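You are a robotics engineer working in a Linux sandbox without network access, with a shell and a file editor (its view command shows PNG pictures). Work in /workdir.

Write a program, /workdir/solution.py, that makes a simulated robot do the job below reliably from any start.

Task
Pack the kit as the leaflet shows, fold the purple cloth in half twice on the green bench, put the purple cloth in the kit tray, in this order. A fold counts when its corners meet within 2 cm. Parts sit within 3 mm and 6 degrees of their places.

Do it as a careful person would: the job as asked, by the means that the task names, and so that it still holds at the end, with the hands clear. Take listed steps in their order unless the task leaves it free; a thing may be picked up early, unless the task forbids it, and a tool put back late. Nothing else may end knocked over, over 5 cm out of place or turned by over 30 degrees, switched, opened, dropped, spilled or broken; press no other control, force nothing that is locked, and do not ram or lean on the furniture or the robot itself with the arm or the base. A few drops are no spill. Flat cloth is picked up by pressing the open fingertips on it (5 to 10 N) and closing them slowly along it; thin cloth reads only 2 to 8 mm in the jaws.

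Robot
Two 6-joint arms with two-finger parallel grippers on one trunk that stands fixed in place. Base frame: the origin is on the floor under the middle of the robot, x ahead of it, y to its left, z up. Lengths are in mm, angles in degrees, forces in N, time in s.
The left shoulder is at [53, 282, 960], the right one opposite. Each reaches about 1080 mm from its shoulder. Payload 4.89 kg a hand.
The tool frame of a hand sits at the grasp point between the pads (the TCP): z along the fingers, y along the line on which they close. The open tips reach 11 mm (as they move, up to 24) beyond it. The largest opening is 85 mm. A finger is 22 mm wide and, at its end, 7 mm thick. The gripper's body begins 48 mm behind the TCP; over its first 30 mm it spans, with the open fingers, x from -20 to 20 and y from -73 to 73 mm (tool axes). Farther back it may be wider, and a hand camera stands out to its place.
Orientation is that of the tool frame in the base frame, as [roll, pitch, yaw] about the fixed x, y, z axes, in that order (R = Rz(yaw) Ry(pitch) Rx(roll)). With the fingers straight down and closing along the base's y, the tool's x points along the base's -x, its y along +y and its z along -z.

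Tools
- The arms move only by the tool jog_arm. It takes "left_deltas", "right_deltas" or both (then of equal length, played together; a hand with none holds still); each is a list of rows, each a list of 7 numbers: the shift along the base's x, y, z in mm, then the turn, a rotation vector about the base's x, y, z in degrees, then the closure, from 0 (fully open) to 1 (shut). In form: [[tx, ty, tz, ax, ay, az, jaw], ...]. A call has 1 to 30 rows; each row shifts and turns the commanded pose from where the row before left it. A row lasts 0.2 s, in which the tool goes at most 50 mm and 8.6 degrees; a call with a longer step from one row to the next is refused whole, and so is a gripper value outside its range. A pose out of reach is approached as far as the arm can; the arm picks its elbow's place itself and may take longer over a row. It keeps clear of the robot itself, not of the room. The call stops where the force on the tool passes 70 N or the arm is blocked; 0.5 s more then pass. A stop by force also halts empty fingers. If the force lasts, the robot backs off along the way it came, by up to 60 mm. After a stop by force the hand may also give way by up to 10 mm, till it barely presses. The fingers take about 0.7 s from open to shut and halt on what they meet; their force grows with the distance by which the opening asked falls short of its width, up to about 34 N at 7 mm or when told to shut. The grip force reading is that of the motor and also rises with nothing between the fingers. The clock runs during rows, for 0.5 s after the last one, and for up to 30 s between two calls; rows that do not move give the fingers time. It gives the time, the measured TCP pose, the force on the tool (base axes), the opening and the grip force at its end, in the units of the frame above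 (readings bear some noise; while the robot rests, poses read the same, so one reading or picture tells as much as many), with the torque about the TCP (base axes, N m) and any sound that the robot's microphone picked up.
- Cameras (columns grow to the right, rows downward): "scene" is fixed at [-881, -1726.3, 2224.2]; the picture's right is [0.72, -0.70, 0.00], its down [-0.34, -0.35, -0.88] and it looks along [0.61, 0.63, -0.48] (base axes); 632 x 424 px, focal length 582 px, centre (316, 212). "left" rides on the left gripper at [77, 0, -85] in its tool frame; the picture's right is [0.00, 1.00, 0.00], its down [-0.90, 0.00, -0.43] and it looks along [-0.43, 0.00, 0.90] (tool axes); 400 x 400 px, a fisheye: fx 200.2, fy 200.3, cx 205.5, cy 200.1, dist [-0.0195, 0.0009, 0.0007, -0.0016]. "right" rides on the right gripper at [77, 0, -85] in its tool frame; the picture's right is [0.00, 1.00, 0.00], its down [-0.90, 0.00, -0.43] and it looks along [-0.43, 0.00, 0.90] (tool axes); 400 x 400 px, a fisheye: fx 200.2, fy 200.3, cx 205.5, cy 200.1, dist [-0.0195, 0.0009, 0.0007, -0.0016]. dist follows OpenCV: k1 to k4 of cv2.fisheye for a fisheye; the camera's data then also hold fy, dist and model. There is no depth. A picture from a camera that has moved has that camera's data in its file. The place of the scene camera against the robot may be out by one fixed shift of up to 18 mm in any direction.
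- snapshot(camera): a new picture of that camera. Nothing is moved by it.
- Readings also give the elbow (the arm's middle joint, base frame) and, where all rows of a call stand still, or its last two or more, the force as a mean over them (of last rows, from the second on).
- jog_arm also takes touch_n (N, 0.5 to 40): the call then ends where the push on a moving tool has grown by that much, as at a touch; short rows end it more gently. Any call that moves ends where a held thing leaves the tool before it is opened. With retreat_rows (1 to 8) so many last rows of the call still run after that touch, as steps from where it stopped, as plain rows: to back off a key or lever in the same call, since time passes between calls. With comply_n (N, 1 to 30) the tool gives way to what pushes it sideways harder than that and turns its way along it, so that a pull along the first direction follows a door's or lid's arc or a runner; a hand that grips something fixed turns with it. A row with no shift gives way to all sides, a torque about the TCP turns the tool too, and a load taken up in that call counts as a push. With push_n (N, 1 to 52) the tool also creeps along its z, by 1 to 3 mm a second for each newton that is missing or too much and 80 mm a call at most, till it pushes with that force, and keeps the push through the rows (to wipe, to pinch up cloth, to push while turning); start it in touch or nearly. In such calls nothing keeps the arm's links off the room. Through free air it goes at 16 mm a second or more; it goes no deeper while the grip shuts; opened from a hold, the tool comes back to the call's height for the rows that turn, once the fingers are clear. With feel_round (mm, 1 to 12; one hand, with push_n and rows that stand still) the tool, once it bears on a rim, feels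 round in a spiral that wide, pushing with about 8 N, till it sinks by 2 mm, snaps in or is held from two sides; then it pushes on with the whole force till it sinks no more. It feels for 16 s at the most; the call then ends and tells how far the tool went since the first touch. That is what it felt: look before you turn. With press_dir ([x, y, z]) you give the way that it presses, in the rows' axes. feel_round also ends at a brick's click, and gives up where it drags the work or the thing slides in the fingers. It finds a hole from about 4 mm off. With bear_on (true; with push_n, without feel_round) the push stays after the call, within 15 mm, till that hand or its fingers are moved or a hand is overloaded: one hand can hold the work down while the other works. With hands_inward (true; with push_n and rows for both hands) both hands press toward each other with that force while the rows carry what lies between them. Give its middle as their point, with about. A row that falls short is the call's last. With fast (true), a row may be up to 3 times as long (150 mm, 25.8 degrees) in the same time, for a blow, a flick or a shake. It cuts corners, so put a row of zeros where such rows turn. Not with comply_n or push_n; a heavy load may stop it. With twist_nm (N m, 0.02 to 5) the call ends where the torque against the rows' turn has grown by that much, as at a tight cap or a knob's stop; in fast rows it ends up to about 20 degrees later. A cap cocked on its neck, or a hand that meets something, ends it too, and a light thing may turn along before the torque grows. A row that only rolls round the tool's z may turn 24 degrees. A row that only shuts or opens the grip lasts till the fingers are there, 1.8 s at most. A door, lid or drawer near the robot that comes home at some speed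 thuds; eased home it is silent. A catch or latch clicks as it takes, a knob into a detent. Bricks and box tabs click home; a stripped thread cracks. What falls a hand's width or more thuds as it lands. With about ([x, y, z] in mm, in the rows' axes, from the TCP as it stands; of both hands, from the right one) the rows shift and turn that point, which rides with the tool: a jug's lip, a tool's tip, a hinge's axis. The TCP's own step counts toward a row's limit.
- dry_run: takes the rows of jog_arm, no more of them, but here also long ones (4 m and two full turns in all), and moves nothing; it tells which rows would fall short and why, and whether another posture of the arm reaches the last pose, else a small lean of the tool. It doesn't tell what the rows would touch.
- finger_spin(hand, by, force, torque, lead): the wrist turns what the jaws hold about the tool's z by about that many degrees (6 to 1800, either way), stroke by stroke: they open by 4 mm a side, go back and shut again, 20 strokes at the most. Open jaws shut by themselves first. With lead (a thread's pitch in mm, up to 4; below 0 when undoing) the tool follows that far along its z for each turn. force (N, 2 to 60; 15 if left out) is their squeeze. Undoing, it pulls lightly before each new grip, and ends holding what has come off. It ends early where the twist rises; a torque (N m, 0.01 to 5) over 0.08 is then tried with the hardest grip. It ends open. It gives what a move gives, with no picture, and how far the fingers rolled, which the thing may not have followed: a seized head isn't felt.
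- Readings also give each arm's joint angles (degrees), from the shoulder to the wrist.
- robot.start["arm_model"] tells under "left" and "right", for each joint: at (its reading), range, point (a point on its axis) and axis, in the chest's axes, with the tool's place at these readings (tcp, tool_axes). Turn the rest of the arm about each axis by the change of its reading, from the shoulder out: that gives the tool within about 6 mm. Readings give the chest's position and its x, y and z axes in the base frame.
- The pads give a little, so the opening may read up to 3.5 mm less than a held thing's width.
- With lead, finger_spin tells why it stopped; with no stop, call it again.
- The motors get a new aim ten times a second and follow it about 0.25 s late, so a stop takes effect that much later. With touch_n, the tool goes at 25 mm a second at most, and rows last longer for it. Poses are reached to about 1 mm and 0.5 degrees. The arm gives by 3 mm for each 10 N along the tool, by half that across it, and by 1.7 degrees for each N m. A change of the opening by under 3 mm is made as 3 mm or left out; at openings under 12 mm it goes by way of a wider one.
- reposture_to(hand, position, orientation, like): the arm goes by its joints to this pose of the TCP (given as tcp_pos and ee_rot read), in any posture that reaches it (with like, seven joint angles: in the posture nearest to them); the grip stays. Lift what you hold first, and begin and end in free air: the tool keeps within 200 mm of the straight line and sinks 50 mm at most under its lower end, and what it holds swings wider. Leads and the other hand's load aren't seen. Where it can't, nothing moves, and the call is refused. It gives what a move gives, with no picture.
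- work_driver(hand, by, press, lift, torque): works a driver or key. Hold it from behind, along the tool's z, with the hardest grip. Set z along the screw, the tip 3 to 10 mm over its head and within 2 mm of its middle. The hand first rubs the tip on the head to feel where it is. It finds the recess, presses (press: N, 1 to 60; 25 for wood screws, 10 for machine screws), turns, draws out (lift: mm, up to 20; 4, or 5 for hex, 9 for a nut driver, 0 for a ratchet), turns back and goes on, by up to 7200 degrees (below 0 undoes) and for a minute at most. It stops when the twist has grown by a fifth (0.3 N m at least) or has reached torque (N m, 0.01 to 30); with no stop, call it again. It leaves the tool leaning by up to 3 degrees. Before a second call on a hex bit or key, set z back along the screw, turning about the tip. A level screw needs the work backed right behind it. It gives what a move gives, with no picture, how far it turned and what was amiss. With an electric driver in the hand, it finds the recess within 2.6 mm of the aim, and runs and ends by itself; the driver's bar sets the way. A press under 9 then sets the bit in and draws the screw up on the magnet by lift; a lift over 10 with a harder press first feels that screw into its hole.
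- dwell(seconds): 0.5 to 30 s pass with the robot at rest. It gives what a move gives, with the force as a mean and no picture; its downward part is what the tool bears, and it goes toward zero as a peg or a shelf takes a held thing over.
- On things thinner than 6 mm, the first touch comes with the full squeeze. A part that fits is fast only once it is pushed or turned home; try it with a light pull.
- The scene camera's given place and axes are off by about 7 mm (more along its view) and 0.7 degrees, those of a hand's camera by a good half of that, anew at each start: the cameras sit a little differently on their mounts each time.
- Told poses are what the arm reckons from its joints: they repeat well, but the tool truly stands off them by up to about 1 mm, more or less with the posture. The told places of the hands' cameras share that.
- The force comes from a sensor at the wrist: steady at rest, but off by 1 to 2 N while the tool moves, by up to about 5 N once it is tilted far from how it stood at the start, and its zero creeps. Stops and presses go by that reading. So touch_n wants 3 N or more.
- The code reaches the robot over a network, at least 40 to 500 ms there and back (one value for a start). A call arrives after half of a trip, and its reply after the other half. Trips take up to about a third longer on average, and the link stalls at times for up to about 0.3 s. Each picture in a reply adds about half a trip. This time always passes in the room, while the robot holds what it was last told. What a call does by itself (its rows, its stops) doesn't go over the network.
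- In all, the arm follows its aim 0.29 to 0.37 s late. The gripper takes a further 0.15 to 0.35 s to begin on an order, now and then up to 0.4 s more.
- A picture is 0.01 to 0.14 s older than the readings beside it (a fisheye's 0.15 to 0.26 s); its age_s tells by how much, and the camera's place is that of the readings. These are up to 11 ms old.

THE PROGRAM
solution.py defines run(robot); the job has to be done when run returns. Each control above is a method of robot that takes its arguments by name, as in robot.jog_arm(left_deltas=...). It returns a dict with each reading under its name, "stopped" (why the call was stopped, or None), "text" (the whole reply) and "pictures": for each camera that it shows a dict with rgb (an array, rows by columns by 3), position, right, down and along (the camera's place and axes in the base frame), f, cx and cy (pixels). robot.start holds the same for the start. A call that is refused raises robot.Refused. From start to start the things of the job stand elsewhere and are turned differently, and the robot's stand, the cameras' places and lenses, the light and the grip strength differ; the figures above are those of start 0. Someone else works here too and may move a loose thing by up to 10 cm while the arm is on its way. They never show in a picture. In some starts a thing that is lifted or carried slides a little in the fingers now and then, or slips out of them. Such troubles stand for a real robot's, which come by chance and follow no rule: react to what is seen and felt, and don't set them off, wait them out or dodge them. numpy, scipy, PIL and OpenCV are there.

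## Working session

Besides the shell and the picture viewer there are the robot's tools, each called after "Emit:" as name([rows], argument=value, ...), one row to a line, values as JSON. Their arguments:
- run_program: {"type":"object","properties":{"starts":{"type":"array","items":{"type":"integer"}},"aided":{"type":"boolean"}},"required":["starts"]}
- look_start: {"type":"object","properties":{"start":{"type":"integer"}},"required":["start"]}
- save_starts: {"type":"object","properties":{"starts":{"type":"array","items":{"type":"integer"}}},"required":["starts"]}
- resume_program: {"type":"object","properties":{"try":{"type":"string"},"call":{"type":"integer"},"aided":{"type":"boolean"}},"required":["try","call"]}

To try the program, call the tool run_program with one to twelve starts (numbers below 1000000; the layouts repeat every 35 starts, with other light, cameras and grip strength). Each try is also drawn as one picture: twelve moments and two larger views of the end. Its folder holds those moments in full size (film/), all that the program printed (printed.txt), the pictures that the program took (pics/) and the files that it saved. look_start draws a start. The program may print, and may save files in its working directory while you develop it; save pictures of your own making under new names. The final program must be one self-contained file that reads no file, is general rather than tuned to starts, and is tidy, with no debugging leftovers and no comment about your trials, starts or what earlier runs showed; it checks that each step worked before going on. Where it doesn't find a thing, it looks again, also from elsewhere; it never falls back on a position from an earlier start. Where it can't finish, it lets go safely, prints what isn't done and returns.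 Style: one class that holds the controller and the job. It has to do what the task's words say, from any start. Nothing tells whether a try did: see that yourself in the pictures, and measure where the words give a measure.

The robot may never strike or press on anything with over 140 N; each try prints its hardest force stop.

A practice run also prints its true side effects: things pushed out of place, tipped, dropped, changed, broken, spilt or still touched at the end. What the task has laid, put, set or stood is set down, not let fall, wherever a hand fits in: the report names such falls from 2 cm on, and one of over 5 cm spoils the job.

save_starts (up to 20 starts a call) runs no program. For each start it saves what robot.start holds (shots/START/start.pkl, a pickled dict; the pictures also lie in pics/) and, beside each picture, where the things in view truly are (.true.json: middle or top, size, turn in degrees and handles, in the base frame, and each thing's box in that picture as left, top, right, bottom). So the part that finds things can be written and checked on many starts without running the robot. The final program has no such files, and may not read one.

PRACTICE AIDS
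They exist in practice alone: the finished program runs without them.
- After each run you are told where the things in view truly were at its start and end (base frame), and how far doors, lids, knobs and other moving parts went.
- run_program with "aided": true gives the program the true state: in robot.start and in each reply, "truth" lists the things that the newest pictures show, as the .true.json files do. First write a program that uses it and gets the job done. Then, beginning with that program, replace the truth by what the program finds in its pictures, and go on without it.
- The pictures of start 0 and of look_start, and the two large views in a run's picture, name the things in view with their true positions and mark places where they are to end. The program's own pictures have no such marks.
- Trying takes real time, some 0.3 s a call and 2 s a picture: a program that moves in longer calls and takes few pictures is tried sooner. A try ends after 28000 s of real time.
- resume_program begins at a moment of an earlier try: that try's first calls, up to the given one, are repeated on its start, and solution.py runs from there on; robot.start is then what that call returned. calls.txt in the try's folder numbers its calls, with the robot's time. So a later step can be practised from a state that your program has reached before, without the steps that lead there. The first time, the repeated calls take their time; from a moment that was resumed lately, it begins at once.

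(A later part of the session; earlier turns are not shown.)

Emit:
run_program(starts=[16,21,22,10,14,15,1,6], aided=true)

```text
start 16: the program ran to its end; ended at 138 s after 51 calls; force stops 0; side effects: none; picture: runs/029_start16/film.png
truly, at the start (base frame, mm): kit tray middle [771.0, 57.0, 769.0], turned -93.0 degrees; short black spool middle [679.0, -389.0, 766.0], turned -165.0 degrees; short red spool middle [847.0, -363.0, 766.0], turned -14.0 degrees; short teal spool middle [888.0, -219.0, 766.0], turned 130.0 degrees; short purple spool middle [709.0, -250.0, 766.0], turned -6.0 degrees; short white spool middle [763.0, -189.0, 766.0], turned 174.0 degrees; yellow bead tube middle [875.0, -96.0, 768.0], turned 176.0 degrees; pink bead tube middle [765.0, -124.0, 768.0], turned -41.0 degrees; blue bead tube middle [656.0, -328.0, 768.0], turned 0.0 degrees; orange bead tube middle [819.0, -274.0, 768.0], turned 81.0 degrees; green bead tube middle [653.0, -129.0, 768.0], turned 29.0 degrees; purple cloth middle [777.0, 360.0, 741.0], its own corners [[657.0, 514.0, 741.0], [624.0, 256.0, 741.0], [884.0, 216.0, 741.0], [917.0, 471.0, 741.0]], 100% lying open; green bench top [875.0, 260.0, 740.0], turned -90.0 degrees; kit tray top [712.0, 60.0, 745.0], turned -93.0 degrees; class kit leaflet middle [1053.0, -100.0, 873.0], turned -90.0 degrees
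truly, at the end (base frame, mm): kit tray middle [771.0, 57.0, 769.0], turned -93.0 degrees; short black spool middle [679.0, -389.0, 766.0], turned -165.0 degrees; short red spool middle [847.0, -363.0, 766.0], turned -14.0 degrees; short teal spool middle [888.0, -219.0, 766.0], turned 130.0 degrees; short purple spool middle [709.0, -250.0, 766.0], turned -6.0 degrees; short white spool middle [763.0, -189.0, 766.0], turned 174.0 degrees; yellow bead tube middle [875.0, -96.0, 768.0], turned 176.0 degrees; pink bead tube middle [765.0, -124.0, 768.0], turned -41.0 degrees; blue bead tube middle [656.0, -328.0, 768.0], turned 0.0 degrees; orange bead tube middle [819.0, -274.0, 768.0], turned 81.0 degrees; green bead tube middle [653.0, -129.0, 768.0], turned 29.0 degrees; purple cloth middle [711.0, 67.0, 756.0], its own corners [[780.0, 18.0, 746.0], [767.0, 45.0, 746.0], [742.0, 41.0, 746.0], [769.0, 16.0, 746.0]], 23% lying open; green bench top [875.0, 260.0, 740.0], turned -90.0 degrees; kit tray top [712.0, 60.0, 745.0], turned -93.0 degrees; class kit leaflet middle [1053.0, -100.0, 873.0], turned -90.0 degrees
lean 18 bite [8, 3] [-115, -112, 110, 107] [1.7, 1.7]
   f1 [2, 10, -1] [4, 5, 0]
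   spun [9, -1, -1] [5, -4, 0]
   sg,g,bias,s,lean -1 85 0 18 26 bite2 [2, -9] [84, -82, -83, 74] [2.4, 2.7]
   f2 33 x [15, -1, -18, 3] y [2, -7, -1, 5] z [0, 0, 0, 2] 0.24
   carry 60 y 14 22 size [132, 131] gap 6.1
   got 33 x [14, 2, -16, 0] y [6, -6, -4, 4] z [0, 0, 0, 1] 0.19
   hang3 35 x [15, 1, -17, 2] y [2, -2, 0, 0] z [125, 114, 112, 128] 0.14
   laid3 40 x [16, 3, -23, 3] y [-5, 10, 3, -7] z [5, 5, 4, 5] 0.16
   f3 44 x [16, 2, -22, 4] y [-12, 15, 11, -14] z [5, 5, 5, 5] 0.23
   in tray [-1, 7] 777.0

start 21: the program ran to its end; ended at 155 s after 51 calls; force stops 0; side effects: none; picture: runs/029_start21/film.png
truly, at the start (base frame, mm): kit tray middle [772.0, 56.0, 769.0], turned -94.0 degrees; short black spool middle [687.0, -272.0, 766.0], turned 71.0 degrees; short red spool middle [807.0, -346.0, 766.0], turned 11.0 degrees; short teal spool middle [834.0, -208.0, 766.0], turned 9.0 degrees; short purple spool middle [638.0, -180.0, 766.0], turned 80.0 degrees; short white spool middle [645.0, -344.0, 766.0], turned -116.0 degrees; yellow bead tube middle [753.0, -266.0, 768.0], turned -42.0 degrees; pink bead tube middle [795.0, -103.0, 768.0], turned -164.0 degrees; blue bead tube middle [888.0, -270.0, 768.0], turned 97.0 degrees; orange bead tube middle [848.0, -114.0, 768.0], turned 116.0 degrees; green bead tube middle [749.0, -113.0, 768.0], turned 20.0 degrees; purple cloth middle [789.0, 372.0, 741.0], its own corners [[635.0, 491.0, 741.0], [666.0, 233.0, 741.0], [929.0, 259.0, 741.0], [898.0, 516.0, 741.0]], 100% lying open; green bench top [875.0, 260.0, 740.0], turned -90.0 degrees; kit tray top [713.0, 61.0, 745.0], turned -94.0 degrees
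truly, at the end (base frame, mm): kit tray middle [772.0, 56.0, 769.0], turned -94.0 degrees; short black spool middle [687.0, -272.0, 766.0], turned 71.0 degrees; short red spool middle [807.0, -346.0, 766.0], turned 11.0 degrees; short teal spool middle [834.0, -208.0, 766.0], turned 9.0 degrees; short purple spool middle [638.0, -180.0, 766.0], turned 80.0 degrees; short white spool middle [645.0, -344.0, 766.0], turned -116.0 degrees; yellow bead tube middle [753.0, -266.0, 768.0], turned -42.0 degrees; pink bead tube middle [795.0, -103.0, 768.0], turned -164.0 degrees; blue bead tube middle [888.0, -270.0, 768.0], turned 97.0 degrees; orange bead tube middle [848.0, -114.0, 768.0], turned 116.0 degrees; green bead tube middle [749.0, -113.0, 768.0], turned 20.0 degrees; purple cloth middle [723.0, 63.0, 756.0], its own corners [[763.0, -11.0, 746.0], [766.0, 16.0, 747.0], [751.0, 6.0, 746.0], [763.0, 9.0, 748.0]], 21% lying open; green bench top [875.0, 260.0, 740.0], turned -90.0 degrees; kit tray top [713.0, 61.0, 745.0], turned -94.0 degrees; class kit leaflet middle [1053.0, -100.0, 873.0], turned -90.0 degrees
lean 18 bite [5, -1] [-111, -111, 112, 106] [2.0, 1.6]
   f1 [4, 6, -1] [6, 5, 0]
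   spun [6, -3, -1] [5, -5, 0]
   sg,g,bias,s,lean -1 60 0 18 28 bite2 [-8, -9] [90, -98, -99, 89] [2.3, 2.7]
   f2 28 x [7, 0, -9, 1] y [-16, 11, 2, 2] z [0, 0, 0, 3] 0.26
   carry 60 x 14 22 size [133, 136] gap 5.9
   got 26 x [4, 6, -8, 0] y [-18, 8, 4, 6] z [1, 2, -1, 3] 0.2
   hang3 25 x [0, 2, -4, 3] y [-16, 9, 2, 5] z [115, 114, 126, 124] 0.13
   laid3 25 x [3, 6, -8, 0] y [-16, 9, 2, 6] z [6, 6, 8, 9] 0.17
   f3 27 x [2, 5, -10, 2] y [-16, 11, 1, 4] z [5, 6, 5, 7] 0.21
   in tray [10, 2] 773.0

start 22: the program ran to its end; ended at 135 s after 51 calls; force stops 0; side effects: none; picture: runs/029_start22/film.png
truly, at the start (base frame, mm): kit tray middle [789.0, 42.0, 769.0], turned -92.0 degrees; short black spool middle [701.0, -171.0, 766.0], turned -118.0 degrees; short red spool middle [790.0, -185.0, 766.0], turned -44.0 degrees; short teal spool middle [885.0, -313.0, 766.0], turned 133.0 degrees; short purple spool middle [740.0, -249.0, 766.0], turned 4.0 degrees; short white spool middle [827.0, -249.0, 766.0], turned 83.0 degrees; yellow bead tube middle [772.0, -314.0, 768.0], turned -156.0 degrees; pink bead tube middle [708.0, -324.0, 768.0], turned -134.0 degrees; blue bead tube middle [913.0, -121.0, 768.0], turned 41.0 degrees; orange bead tube middle [800.0, -116.0, 768.0], turned -177.0 degrees; green bead tube middle [888.0, -185.0, 768.0], turned -43.0 degrees; purple cloth middle [814.0, 339.0, 741.0], its own corners [[677.0, 478.0, 741.0], [675.0, 218.0, 741.0], [938.0, 209.0, 741.0], [942.0, 468.0, 741.0]], 100% lying open; green bench top [875.0, 260.0, 740.0], turned -90.0 degrees; kit tray top [730.0, 44.0, 745.0], turned -92.0 degrees
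truly, at the end (base frame, mm): kit tray middle [789.0, 42.0, 769.0], turned -92.0 degrees; short black spool middle [701.0, -171.0, 766.0], turned -118.0 degrees; short red spool middle [790.0, -185.0, 766.0], turned -44.0 degrees; short teal spool middle [885.0, -313.0, 766.0], turned 133.0 degrees; short purple spool middle [740.0, -249.0, 766.0], turned 4.0 degrees; short white spool middle [827.0, -249.0, 766.0], turned 83.0 degrees; yellow bead tube middle [772.0, -314.0, 768.0], turned -156.0 degrees; pink bead tube middle [708.0, -324.0, 768.0], turned -134.0 degrees; blue bead tube middle [913.0, -121.0, 768.0], turned 41.0 degrees; orange bead tube middle [800.0, -116.0, 768.0], turned -177.0 degrees; green bead tube middle [888.0, -185.0, 768.0], turned -43.0 degrees; purple cloth middle [736.0, 90.0, 757.0], its own corners [[801.0, 177.0, 741.0], [788.0, 20.0, 746.0], [790.0, 67.0, 746.0], [791.0, 176.0, 746.0]], 32% lying open; green bench top [875.0, 260.0, 740.0], turned -90.0 degrees; kit tray top [730.0, 44.0, 745.0], turned -92.0 degrees; class kit leaflet middle [1053.0, -100.0, 873.0], turned -90.0 degrees
lean 16 bite [10, 3] [-118, -115, 112, 108] [2.0, 1.6]
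   f1 [6, 5, -1] [1, 3, 0]
   spun [-5, 5, -2] [-3, 1, 0]
   sg,g,bias,s,lean 1 85 -3 18 22 bite2 [9, 4] [87, -77, -79, 84] [2.9, 7.5]
   f2 13 x [4, 2, 0, -6] y [-2, 3, 6, -6] z [0, 1, 1, -1] 0.28
   carry 44 y 14 22 size [135, 131] gap 3.2
   got 11 x [6, 2, -3, -4] y [-2, 2, 3, -3] z [1, 4, 4, -1] 0.26
   hang3 116 x [7, -2, -3, -3] y [10, -10, -9, 9] z [0, 113, 114, 0] 0.17
   laid3 131 x [8, -1, -4, -2] y [61, -70, -51, 61] z [0, 5, 8, 5] 0.3
   f3 158 x [8, -4, -2, -2] y [67, -90, -43, 66] z [0, 5, 5, 5] 0.32
   in tray [6, 46] 779.0

start 10: the program ran to its end; ended at 122 s after 51 calls; force stops 0; side effects: none; picture: runs/029_start10/film.png
truly, at the start (base frame, mm): kit tray middle [791.0, 38.0, 769.0], turned -93.0 degrees; short black spool middle [895.0, -338.0, 766.0], turned 108.0 degrees; short red spool middle [867.0, -175.0, 766.0], turned 143.0 degrees; short teal spool middle [695.0, -344.0, 766.0], turned 77.0 degrees; short purple spool middle [648.0, -268.0, 766.0], turned 132.0 degrees; short white spool middle [841.0, -240.0, 766.0], turned 33.0 degrees; yellow bead tube middle [751.0, -342.0, 768.0], turned 59.0 degrees; pink bead tube middle [799.0, -136.0, 768.0], turned 101.0 degrees; blue bead tube middle [728.0, -138.0, 768.0], turned -158.0 degrees; orange bead tube middle [622.0, -151.0, 768.0], turned 170.0 degrees; green bead tube middle [780.0, -206.0, 768.0], turned 111.0 degrees; purple cloth middle [824.0, 363.0, 741.0], its own corners [[697.0, 511.0, 741.0], [677.0, 252.0, 741.0], [939.0, 225.0, 741.0], [960.0, 484.0, 741.0]], 100% lying open; green bench top [875.0, 260.0, 740.0], turned -90.0 degrees; kit tray top [732.0, 41.0, 745.0], turned -93.0 degrees
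truly, at the end (base frame, mm): kit tray middle [791.0, 37.0, 769.0], turned -93.0 degrees; short black spool middle [895.0, -338.0, 766.0], turned 108.0 degrees; short red spool middle [867.0, -175.0, 766.0], turned 143.0 degrees; short teal spool middle [695.0, -344.0, 766.0], turned 77.0 degrees; short purple spool middle [648.0, -268.0, 766.0], turned 132.0 degrees; short white spool middle [841.0, -240.0, 766.0], turned 33.0 degrees; yellow bead tube middle [751.0, -342.0, 768.0], turned 59.0 degrees; pink bead tube middle [799.0, -136.0, 768.0], turned 101.0 degrees; blue bead tube middle [728.0, -138.0, 768.0], turned -158.0 degrees; orange bead tube middle [622.0, -151.0, 768.0], turned 170.0 degrees; green bead tube middle [780.0, -206.0, 768.0], turned 111.0 degrees; purple cloth middle [726.0, 132.0, 759.0], its own corners [[796.0, 225.0, 741.0], [784.0, 184.0, 742.0], [767.0, 78.0, 747.0], [787.0, 199.0, 741.0]], 31% lying open; green bench top [875.0, 260.0, 740.0], turned -90.0 degrees; kit tray top [732.0, 41.0, 745.0], turned -93.0 degrees; class kit leaflet middle [1053.0, -100.0, 873.0], turned -90.0 degrees
lean 14 bite [9, 3] [-117, -114, 111, 108] [1.7, 1.7]
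   f1 [4, 5, -1] [4, 3, 0]
   spun [-6, 3, -1] [-4, 4, 0]
   sg,g,bias,s,lean 1 60 -3 18 22 bite2 [21, 12] [116, -95, -94, 106] [2.6, 2.3]
   f2 22 x [13, -3, -5, -6] y [6, -2, -6, 3] z [0, 2, 3, 0] 0.28
   carry 44 x 14 22 size [145, 137] gap 9.9
   got 33 x [16, -2, -14, 0] y [7, -2, -6, 2] z [0, 4, 1, 0] 0.25
   hang3 143 x [29, 1, -39, 10] y [1, 8, -8, -2] z [0, 0, 126, 0] 0.19
   laid3 146 x [12, 3, -21, 5] y [53, 10, -89, 25] z [0, 1, 6, 0] 0.3
   f3 150 x [12, 0, -16, 4] y [54, 12, -94, 28] z [0, 1, 6, 0] 0.31
   in tray [-6, 91] 784.0

start 14: the program ran to its end; ended at 137 s after 51 calls; force stops 0; side effects: none; picture: runs/029_start14/film.png
truly, at the start (base frame, mm): kit tray middle [772.0, 44.0, 769.0], turned -100.0 degrees; short black spool middle [847.0, -203.0, 766.0], turned 176.0 degrees; short red spool middle [694.0, -265.0, 766.0], turned 50.0 degrees; short teal spool middle [904.0, -302.0, 766.0], turned -45.0 degrees; short purple spool middle [842.0, -143.0, 766.0], turned -133.0 degrees; short white spool middle [654.0, -327.0, 766.0], turned 8.0 degrees; yellow bead tube middle [749.0, -264.0, 768.0], turned 109.0 degrees; pink bead tube middle [798.0, -281.0, 768.0], turned -26.0 degrees; blue bead tube middle [760.0, -161.0, 768.0], turned -152.0 degrees; orange bead tube middle [675.0, -194.0, 768.0], turned 180.0 degrees; green bead tube middle [748.0, -218.0, 768.0], turned -75.0 degrees; purple cloth middle [783.0, 332.0, 741.0], its own corners [[637.0, 463.0, 741.0], [650.0, 203.0, 741.0], [914.0, 210.0, 741.0], [902.0, 470.0, 741.0]], 100% lying open; green bench top [875.0, 260.0, 740.0], turned -90.0 degrees; kit tray top [714.0, 54.0, 745.0], turned -100.0 degrees
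truly, at the end (base frame, mm): kit tray middle [772.0, 44.0, 769.0], turned -100.0 degrees; short black spool middle [847.0, -203.0, 766.0], turned 176.0 degrees; short red spool middle [694.0, -265.0, 766.0], turned 50.0 degrees; short teal spool middle [904.0, -302.0, 766.0], turned -45.0 degrees; short purple spool middle [842.0, -143.0, 766.0], turned -133.0 degrees; short white spool middle [654.0, -327.0, 766.0], turned 8.0 degrees; yellow bead tube middle [749.0, -264.0, 768.0], turned 109.0 degrees; pink bead tube middle [798.0, -281.0, 768.0], turned -26.0 degrees; blue bead tube middle [760.0, -161.0, 768.0], turned -152.0 degrees; orange bead tube middle [675.0, -194.0, 768.0], turned 180.0 degrees; green bead tube middle [748.0, -218.0, 768.0], turned -75.0 degrees; purple cloth middle [716.0, 67.0, 757.0], its own corners [[775.0, 24.0, 748.0], [773.0, 15.0, 748.0], [761.0, 90.0, 746.0], [762.0, 10.0, 749.0]], 22% lying open; green bench top [875.0, 260.0, 740.0], turned -90.0 degrees; kit tray top [714.0, 54.0, 745.0], turned -100.0 degrees; class kit leaflet middle [1053.0, -100.0, 873.0], turned -90.0 degrees
lean 18 bite [-5, 7] [-89, -100, 93, 94] [2.9, 2.6]
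   f1 [-9, 10, 0] [4, 8, 0]
   spun [10, 9, 0] [9, -4, 2]
   sg,g,bias,s,lean -1 85 0 18 26 bite2 [7, -16] [89, -83, -91, 74] [2.6, 8.3]
   f2 23 x [4, -1, 1, -5] y [7, -6, -12, 10] z [2, 4, 0, 3] 0.27
   carry 80 y 14 22 size [136, 139] gap 4.5
   got 21 x [2, 2, 4, -8] y [6, -4, -10, 8] z [2, 6, 0, 2] 0.17
   hang3 29 x [3, 1, 6, -10] y [-2, 2, 4, -2] z [127, 111, 104, 128] 0.12
   laid3 47 x [7, 4, -5, -6] y [-5, -18, 28, -4] z [5, 5, 5, 7] 0.15
   f3 80 x [7, 5, -7, -6] y [-11, -20, 55, -25] z [7, 7, 5, 8] 0.22
   in tray [2, 13] 783.0

start 15: the program ran to its end; ended at 112 s after 36 calls; force stops 0; side effects: none; picture: runs/029_start15/film.png
truly, at the start (base frame, mm): kit tray middle [786.0, 93.0, 769.0], turned -96.0 degrees; short black spool middle [821.0, -85.0, 766.0], turned -88.0 degrees; short red spool middle [838.0, -143.0, 766.0], turned -128.0 degrees; short teal spool middle [864.0, -218.0, 766.0], turned -126.0 degrees; short purple spool middle [752.0, -92.0, 766.0], turned 22.0 degrees; short white spool middle [763.0, -200.0, 766.0], turned -75.0 degrees; yellow bead tube middle [888.0, -75.0, 768.0], turned -151.0 degrees; pink bead tube middle [704.0, -178.0, 768.0], turned 28.0 degrees; blue bead tube middle [669.0, -292.0, 768.0], turned 60.0 degrees; orange bead tube middle [683.0, -82.0, 768.0], turned 161.0 degrees; green bead tube middle [795.0, -254.0, 768.0], turned 145.0 degrees; purple cloth middle [808.0, 392.0, 741.0], its own corners [[674.0, 534.0, 741.0], [666.0, 274.0, 741.0], [929.0, 259.0, 741.0], [938.0, 517.0, 741.0]], 100% lying open; green bench top [875.0, 310.0, 740.0], turned -90.0 degrees; kit tray top [727.0, 99.0, 745.0], turned -96.0 degrees; class kit leaflet middle [1053.0, -50.0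, 873.0], turned -90.0 degrees
truly, at the end (base frame, mm): kit tray middle [786.0, 93.0, 769.0], turned -96.0 degrees; short black spool middle [821.0, -85.0, 766.0], turned -88.0 degrees; short red spool middle [838.0, -143.0, 766.0], turned -128.0 degrees; short teal spool middle [864.0, -218.0, 766.0], turned -126.0 degrees; short purple spool middle [752.0, -92.0, 766.0], turned 22.0 degrees; short white spool middle [763.0, -200.0, 766.0], turned -75.0 degrees; yellow bead tube middle [888.0, -75.0, 768.0], turned -151.0 degrees; pink bead tube middle [704.0, -178.0, 768.0], turned 28.0 degrees; orange bead tube middle [683.0, -82.0, 768.0], turned 161.0 degrees; green bead tube middle [795.0, -254.0, 768.0], turned 145.0 degrees; purple cloth middle [647.0, 332.0, 748.0], its own corners [[706.0, 270.0, 742.0], [727.0, 312.0, 741.0], [705.0, 264.0, 741.0], [717.0, 288.0, 741.0]], 26% lying open; green bench top [875.0, 310.0, 740.0], turned -90.0 degrees; kit tray top [727.0, 99.0, 745.0], turned -96.0 degrees
lean 28 bite [14, -4] [-90, -93, 96, 76] [2.8, 10.5]
   f1 [12, -11, 0] [-32, -16, 1]
   spun [-12, -12, 0] [-14, 32, 0]
   sg,g,bias,s,lean -1 60 0 18 40 bite2 [-20, 9] [85, -105, -92, 101] [2.8, 3.5]
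   f2 53 x [-8, 13, -9, 3] y [-14, 28, -20, 4] z [1, 0, 0, 0] 0.26

start 1: the program ran to its end; ended at 125 s after 51 calls; force stops 0; side effects: none; picture: runs/029_start1/film.png
truly, at the start (base frame, mm): kit tray middle [843.0, 102.0, 769.0], turned -89.0 degrees; short black spool middle [767.0, -217.0, 766.0], turned 97.0 degrees; short red spool middle [715.0, -76.0, 766.0], turned 35.0 degrees; short teal spool middle [851.0, -225.0, 766.0], turned 170.0 degrees; short purple spool middle [852.0, -59.0, 766.0], turned -93.0 degrees; short white spool middle [896.0, -139.0, 766.0], turned 13.0 degrees; yellow bead tube middle [943.0, -86.0, 768.0], turned 76.0 degrees; pink bead tube middle [680.0, -253.0, 768.0], turned -59.0 degrees; blue bead tube middle [693.0, -130.0, 768.0], turned -16.0 degrees; orange bead tube middle [941.0, -188.0, 768.0], turned -2.0 degrees; green bead tube middle [706.0, -196.0, 768.0], turned -98.0 degrees; purple cloth middle [845.0, 407.0, 741.0], its own corners [[691.0, 527.0, 741.0], [721.0, 269.0, 742.0], [984.0, 294.0, 741.0], [955.0, 551.0, 741.0]], 100% lying open; green bench top [925.0, 310.0, 740.0], turned -90.0 degrees; kit tray top [784.0, 101.0, 745.0], turned -89.0 degrees
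truly, at the end (base frame, mm): kit tray middle [843.0, 102.0, 769.0], turned -89.0 degrees; short black spool middle [767.0, -217.0, 766.0], turned 97.0 degrees; short red spool middle [715.0, -76.0, 766.0], turned 35.0 degrees; short teal spool middle [851.0, -225.0, 766.0], turned 170.0 degrees; short purple spool middle [852.0, -59.0, 766.0], turned -93.0 degrees; short white spool middle [896.0, -139.0, 766.0], turned 13.0 degrees; yellow bead tube middle [943.0, -86.0, 768.0], turned 76.0 degrees; pink bead tube middle [680.0, -253.0, 768.0], turned -59.0 degrees; blue bead tube middle [693.0, -130.0, 768.0], turned -16.0 degrees; orange bead tube middle [941.0, -188.0, 768.0], turned -2.0 degrees; green bead tube middle [706.0, -196.0, 768.0], turned -98.0 degrees; purple cloth middle [780.0, 115.0, 757.0], its own corners [[840.0, 77.0, 751.0], [813.0, 82.0, 755.0], [767.0, 172.0, 746.0], [832.0, 79.0, 746.0]], 20% lying open; green bench top [925.0, 310.0, 740.0], turned -90.0 degrees; kit tray top [784.0, 101.0, 745.0], turned -89.0 degrees; class kit leaflet middle [1103.0, -50.0, 873.0], turned -90.0 degrees
   pressed t6 |z 754.0 g 80.3 gf 1 Fz 4.0
lean 48 bite [9, 15] [-117, -124, 109, 108] [2.0, 1.5]
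   f1 [3, 8, -1] [2, 8, 0]
   spun [9, -2, -1] [9, -2, 2]
STOP stopped in row 5 (left hand): the held thing left the tool; the commanded pose is now the 
   sg,g,bias,s,lean -1 85 0 18 48 bite2 [7, -10] [85, -79, -85, 75] [2.9, 3.3]
   f2 23 x [8, -3, -4, -1] y [6, -5, -12, 11] z [3, 8, 0, 3] 0.29
   carry 44 y 14 22 size [155, 149] gap 8.4
   got 23 x [7, -2, -3, -2] y [8, -4, -11, 7] z [2, 11, 10, 2] 0.25
   hang3 141 x [7, -5, 4, -5] y [21, 9, -50, 21] z [123, 116, 5, 126] 0.17
   laid3 112 x [23, 2, -43, 18] y [-22, -24, 68, -22] z [9, 7, 5, 7] 0.18
   f3 120 x [27, 0, -46, 19] y [-26, -20, 70, -24] z [10, 14, 5, 5] 0.2
   in tray [-4, 14] 782.0

start 6: the program ran to its end; ended at 136 s after 51 calls; force stops 0; side effects: none; picture: runs/029_start6/film.png
truly, at the start (base frame, mm): kit tray middle [830.0, 59.0, 769.0], turned -89.0 degrees; short black spool middle [931.0, -146.0, 766.0], turned 156.0 degrees; short red spool middle [837.0, -202.0, 766.0], turned 90.0 degrees; short teal spool middle [833.0, -123.0, 766.0], turned -69.0 degrees; short purple spool middle [706.0, -272.0, 766.0], turned 120.0 degrees; short white spool middle [929.0, -294.0, 766.0], turned -123.0 degrees; yellow bead tube middle [694.0, -192.0, 768.0], turned 175.0 degrees; pink bead tube middle [945.0, -220.0, 768.0], turned -1.0 degrees; blue bead tube middle [753.0, -367.0, 768.0], turned 132.0 degrees; orange bead tube middle [704.0, -147.0, 768.0], turned 87.0 degrees; green bead tube middle [764.0, -269.0, 768.0], turned -136.0 degrees; purple cloth middle [851.0, 364.0, 741.0], its own corners [[701.0, 489.0, 741.0], [724.0, 231.0, 741.0], [986.0, 245.0, 741.0], [966.0, 504.0, 741.0]], 100% lying open; green bench top [925.0, 260.0, 740.0], turned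 -90.0 degrees; kit tray top [771.0, 58.0, 745.0], turned -89.0 degrees
truly, at the end (base frame, mm): kit tray middle [830.0, 59.0, 769.0], turned -89.0 degrees; short black spool middle [931.0, -146.0, 766.0], turned 156.0 degrees; short red spool middle [837.0, -202.0, 766.0], turned 90.0 degrees; short teal spool middle [833.0, -123.0, 766.0], turned -69.0 degrees; short purple spool middle [706.0, -272.0, 766.0], turned 120.0 degrees; short white spool middle [929.0, -294.0, 766.0], turned -123.0 degrees; yellow bead tube middle [694.0, -192.0, 768.0], turned 175.0 degrees; pink bead tube middle [945.0, -220.0, 768.0], turned -1.0 degrees; blue bead tube middle [753.0, -367.0, 768.0], turned 132.0 degrees; orange bead tube middle [704.0, -147.0, 768.0], turned 87.0 degrees; green bead tube middle [764.0, -269.0, 768.0], turned -136.0 degrees; purple cloth middle [769.0, 39.0, 754.0], its own corners [[846.0, 5.0, 746.0], [828.0, 70.0, 746.0], [821.0, 112.0, 746.0], [810.0, 82.0, 747.0]], 27% lying open; green bench top [925.0, 260.0, 740.0], turned -90.0 degrees; kit tray top [771.0, 58.0, 745.0], turned -89.0 degrees; class kit leaflet middle [1103.0, -100.0, 873.0], turned -90.0 degrees
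lean 36 bite [12, -6] [-104, -98, 104, 91] [2.4, 1.9]
   f1 [5, 4, -1] [-4, 3, 0]
   spun [-4, 4, -1] [-3, -4, 0]
   sg,g,bias,s,lean 1 85 -3 18 48 bite2 [11, 6] [95, -84, -85, 91] [7.9, 2.9]
   f2 29 x [9, 11, -5, -16] y [4, -10, 14, -8] z [0, 0, 0, -1] 0.29
   carry 60 y 14 22 size [140, 153] gap 4.3
   got 27 x [10, 9, -3, -15] y [4, -8, 10, -6] z [0, 1, 4, -1] 0.23
   hang3 119 x [9, 7, -3, -14] y [-2, -6, -2, 9] z [102, 117, 102, 1] 0.16
   laid3 74 x [19, 8, 1, -27] y [-30, -6, 8, 28] z [5, 4, 5, 6] 0.22
   f3 110 x [20, 2, -5, -16] y [-62, 3, 45, 15] z [5, 5, 5, 6] 0.27
   in tray [-2, -19] 780.0
```

```bash
cd /workdir; ls; ls dev src tools; wc -l src/*.py dev/*.py; cat dev/m.py dev/w.py
```

```text
__pycache__
build.sh
dev
pics
runs
shots
solution.py
src
start0
tmp
tools
dev:
base.py
c1.py
c10.py
c11.py
c12.py
c13.py
c14.py
c15.py
c16.py
c17.py
c18.py
c19.py
c2.py
c3.py
c4.py
c5.py
c6.py
c7.py
c8.py
c9.py
cl.py
e1.py
e2.py
f1.py
m.py
pn.py
q.py
s1.py
w.py

src:
dbg.py
p0_head.py
p1_move.py
p2_see.py
p3_plan.py
p4_survey.py
p5_kit.py
p9_run.py

tools:
ba.py
geo.py
mont.py
off.py
plan_test.py
vw.py
vw2.py
vw3.py
vw4.py
   41 src/dbg.py
  114 src/p0_head.py
   82 src/p1_move.py
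  136 src/p2_see.py
   66 src/p3_plan.py
  255 src/p4_survey.py
  125 src/p5_kit.py
    6 src/p9_run.py
   89 dev/base.py
   24 dev/c1.py
    9 dev/c10.py
    6 dev/c11.py
   11 dev/c12.py
   51 dev/c13.py
   14 dev/c14.py
   11 dev/c15.py
   16 dev/c16.py
   11 dev/c17.py
    5 dev/c18.py
    5 dev/c19.py
   27 dev/c2.py
   18 dev/c3.py
   22 dev/c4.py
   29 dev/c5.py
   50 dev/c6.py
   21 dev/c7.py
   11 dev/c8.py
   50 dev/c9.py
   25 dev/cl.py
   17 dev/e1.py
   19 dev/e2.py
   63 dev/f1.py
   70 dev/m.py
   11 dev/pn.py
  108 dev/q.py
   12 dev/s1.py
   20 dev/w.py
 1650 total
import numpy as np, pickle, time
from scipy.spatial.transform import Rotation as Rot
DOWN=np.diag([-1.,1.,-1.]); CAM=np.array([77.,0,-85.]); H=('left','right')
def rz(a): return Rot.from_euler('z',a,degrees=True).as_matrix()
def ry(a): return Rot.from_euler('y',a,degrees=True).as_matrix()
def about(v,a): return Rot.from_rotvec(np.asarray(v,float)*a,degrees=True).as_matrix()
def att(psi,tilt,roll): return rz(psi)@ry(-tilt)@rz(roll)@DOWN
def unit(v): return v/np.linalg.norm(v)
def P3(p,z): return np.array([p[0],p[1],z],float)
def ang(d): return np.degrees(np.arctan2(d[1],d[0]))
def ik(h,p,R):
    sg=1 if h=='left' else -1
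    z=R[:,2]; W=np.array(p,float)-241.8*z-np.array([60,420*sg,960])
    az=np.arctan2(W[1],W[0])+sg*np.arcsin(133.7/np.hypot(W[0],W[1]))
    e=np.array([np.cos(az),np.sin(az),0]); n=np.array([-e[1],e[0],0])
    a=np.cross(z,n); a/=np.linalg.norm(a)
    W1=W-100*a
    return np.hypot(W1@e,W1[2]),-np.degrees(np.arctan2(R[:,1]@a,-R[:,0]@a))*sg,np.degrees(az)
def tcp(tip,R):
    low=-R[:,0]*np.clip(R[2,0]/.2,-1,1)*11
    return np.array(tip,float)-R[:,2]*24-low
class B:
    def __init__(s,robot):
        s.r=robot; s.last=robot.start; s.n=0
        s.jaw={h:(0. if robot.start[h+'_finger_gap']>80 else 1. if robot.start[h+'_grip_force']>10 else 1-robot.start[h+'_finger_gap']/85) for h in H}
    def pose(s,h):
        return np.array(s.last[h+'_tcp_pos']),Rot.from_euler('xyz',s.last[h+'_ee_rot'],degrees=True).as_matrix()
    def move(s,segs,step=40,turn=8,**kw):
        hs=[h for h in H if any(h in g for g in segs)]; st={h:[*s.pose(h),s.jaw[h]] for h in hs}; rows={h:[] for h in hs}
        for seg in segs:
            n=seg.get('n',1); goal={}
            for h in hs:
                p0,R0,j0=st[h]; p,R,g=seg.get(h,(None,None,None))
                p=p0 if p is None else np.array(p,float); R=R0 if R is None else R; j=j0 if g is None else 1-g/85
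                w=Rot.from_matrix(R@R0.T).as_rotvec(degrees=True)
                n=int(max(n,np.ceil(np.linalg.norm(p-p0)/step),np.ceil(np.linalg.norm(w)/turn))); goal[h]=(p,R,j,w)
            for h in hs:
                p0,R0,j0=st[h]; p,R,j,w=goal[h]
                rows[h]+=[[*map(float,(p-p0)/n),*map(float,w/n),float(j0+(j-j0)*(k+1)/n)] for k in range(n)]; st[h]=[p,R,j]
        for i in range(0,len(rows[hs[0]]),30):
            s.last=s.r.jog_arm(**{h+'_deltas':rows[h][i:i+30] for h in hs},**kw)
            o=[k for k in s.last if 'reach' in k]
            if o: print('REACH',o)
            if s.last['stopped']: print('STOP',s.last['stopped'][:90])
            if s.last['stopped'] or o: break
        for h in hs: s.jaw[h]=st[h][2]
    def tips(s,seq,**kw): s.move([{h:(tcp(*w[h]),w[h][1],None) for h in w} for w in seq],**kw)
    def snap(s,c,tag=''):
        r=s.r.snapshot(camera=c); s.n+=1
        d=dict(r['pictures'][c]); d['tag']=tag; d['cam']=c; d['truth']=r.get('truth')
        d['read']={k:v for k,v in s.last.items() if k not in('pictures','truth','text','arm_model')}
        pickle.dump(d,open(f'v{s.n:03d}_{c}_{tag}.pkl','wb')); s.pic=d
        return r
    def truth(s,name,r=None,key='centre'):
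        for t in (r or s.r.start)['truth']:
            if t['name']==name and key in t: return t
    def cloth(s,c,tag):
        t=s.truth('purple cloth',s.snap(c,tag))
        if t is None: print('no cloth'); return
        C=np.array(t['own_corners']); print('  ',tag,C.astype(int).tolist(),'top',t['top_z'],'open',t['lies_open']); return C
    def rd(b,hs,tag):
        if tag in ('pressed','closed','eased','lift') and (tag!='pressed' or min(b.last[h+'_contact_force'][2] for h in hs)>5): return
        print(f"   {tag} t{b.last['time']:.0f}",*[f"|z {b.last[h+'_tcp_pos'][2]:.1f} g {b.last[h+'_finger_gap']} gf {b.last[h+'_grip_force']:.0f} Fz {b.last[h+'_contact_force'][2]}" for h in hs])
    def press(b,pts,A,g,f,z=745):
        b.move([{h:(tcp(P3(pts[h],z+45),A[h]),A[h],g) for h in pts},{h:(tcp(P3(pts[h],z),A[h]),A[h],None) for h in pts}])
        b.move([{**{h:(None,None,None) for h in pts},'n':10}],push_n=f,press_dir=[0,0,-1]); b.rd(pts,'pressed')
    def pinch(b,pts,A,g,f,n=6,z=745):
        b.press(pts,A,g,f,z)
        b.move([{**{h:(None,None,0) for h in pts},'n':n}],push_n=f,press_dir=[0,0,-1]); b.rd(pts,'closed')
        b.move([{**{h:(b.pose(h)[0]+[0,0,4],None,None) for h in pts},'n':3},{'n':2}]); b.rd(pts,'eased')
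def lean(pts,psi,pitch=0):
    for t in range(10,50,2):
        R=ry(-pitch)@att(psi,t,-180)
        if all(ik('right',tcp(p,R),R)[0]<803 for p in pts): break
    return t
def world(b):
    C=np.array(b.truth('purple cloth')['own_corners'])[:,:2]; tr=b.truth('kit tray'); E=b.truth('green bench',key='top')['top'][0]-283
    K=np.array(tr['centre'][:2])+np.array([[145,112],[145,-112],[-145,112],[-145,-112]])@rz(tr['yaw'])[:2,:2].T
    return C,E,K[:,1].max()
def drag(b,oh):
    h='left'; C,E,wall=world(b)
    c=C.mean(0); yaw=ang(C[0]+C[3]-C[1]-C[2])-90; c2=np.array([E+132-oh,wall+145])
    p=c+rz(yaw)[:2,:2]@[-60,0]; q=c2+[-60,0]
    b.press({h:p},{h:att(yaw,0,0)},80,7,z=737)
    b.move([{h:(P3(q,b.pose(h)[0][2]),att(0,0,0),None)}],step=12,turn=3,push_n=7,press_dir=[0,0,-1])
    b.move([{h:(P3(q,800),None,None)},{h:(P3(c2+[20,0],900),None,85)}])
    return b.cloth(h,'drag')
def layout(b):
    k=tuple(int(v) for v in b.truth('kit tray')['centre'][:2]); return LAY[k]
LAY={(782, 114): 0, (843, 102): 1, (779, 111): 2, (780, 107): 3, (783, 128): 4, (769, 120): 5, (830, 59): 6, (823, 48): 7, (781, 61): 8, (763, 101): 9, (791, 38): 10, (838, 61): 11, (835, 112): 12, (783, 112): 13, (772, 44): 14, (786, 93): 15, (771, 57): 16, (786, 123): 17, (831, 72): 18, (794, 153): 19, (825, 70): 20, (772, 56): 21, (789, 42): 22, (814, 53): 23, (782, 113): 24, (821, 39): 25, (792, 72): 26, (783, 138): 27, (817, 42): 28, (770, 111): 29, (789, 61): 30, (815, 64): 31, (780, 91): 32, (829, 66): 33, (780, 122): 34}
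```

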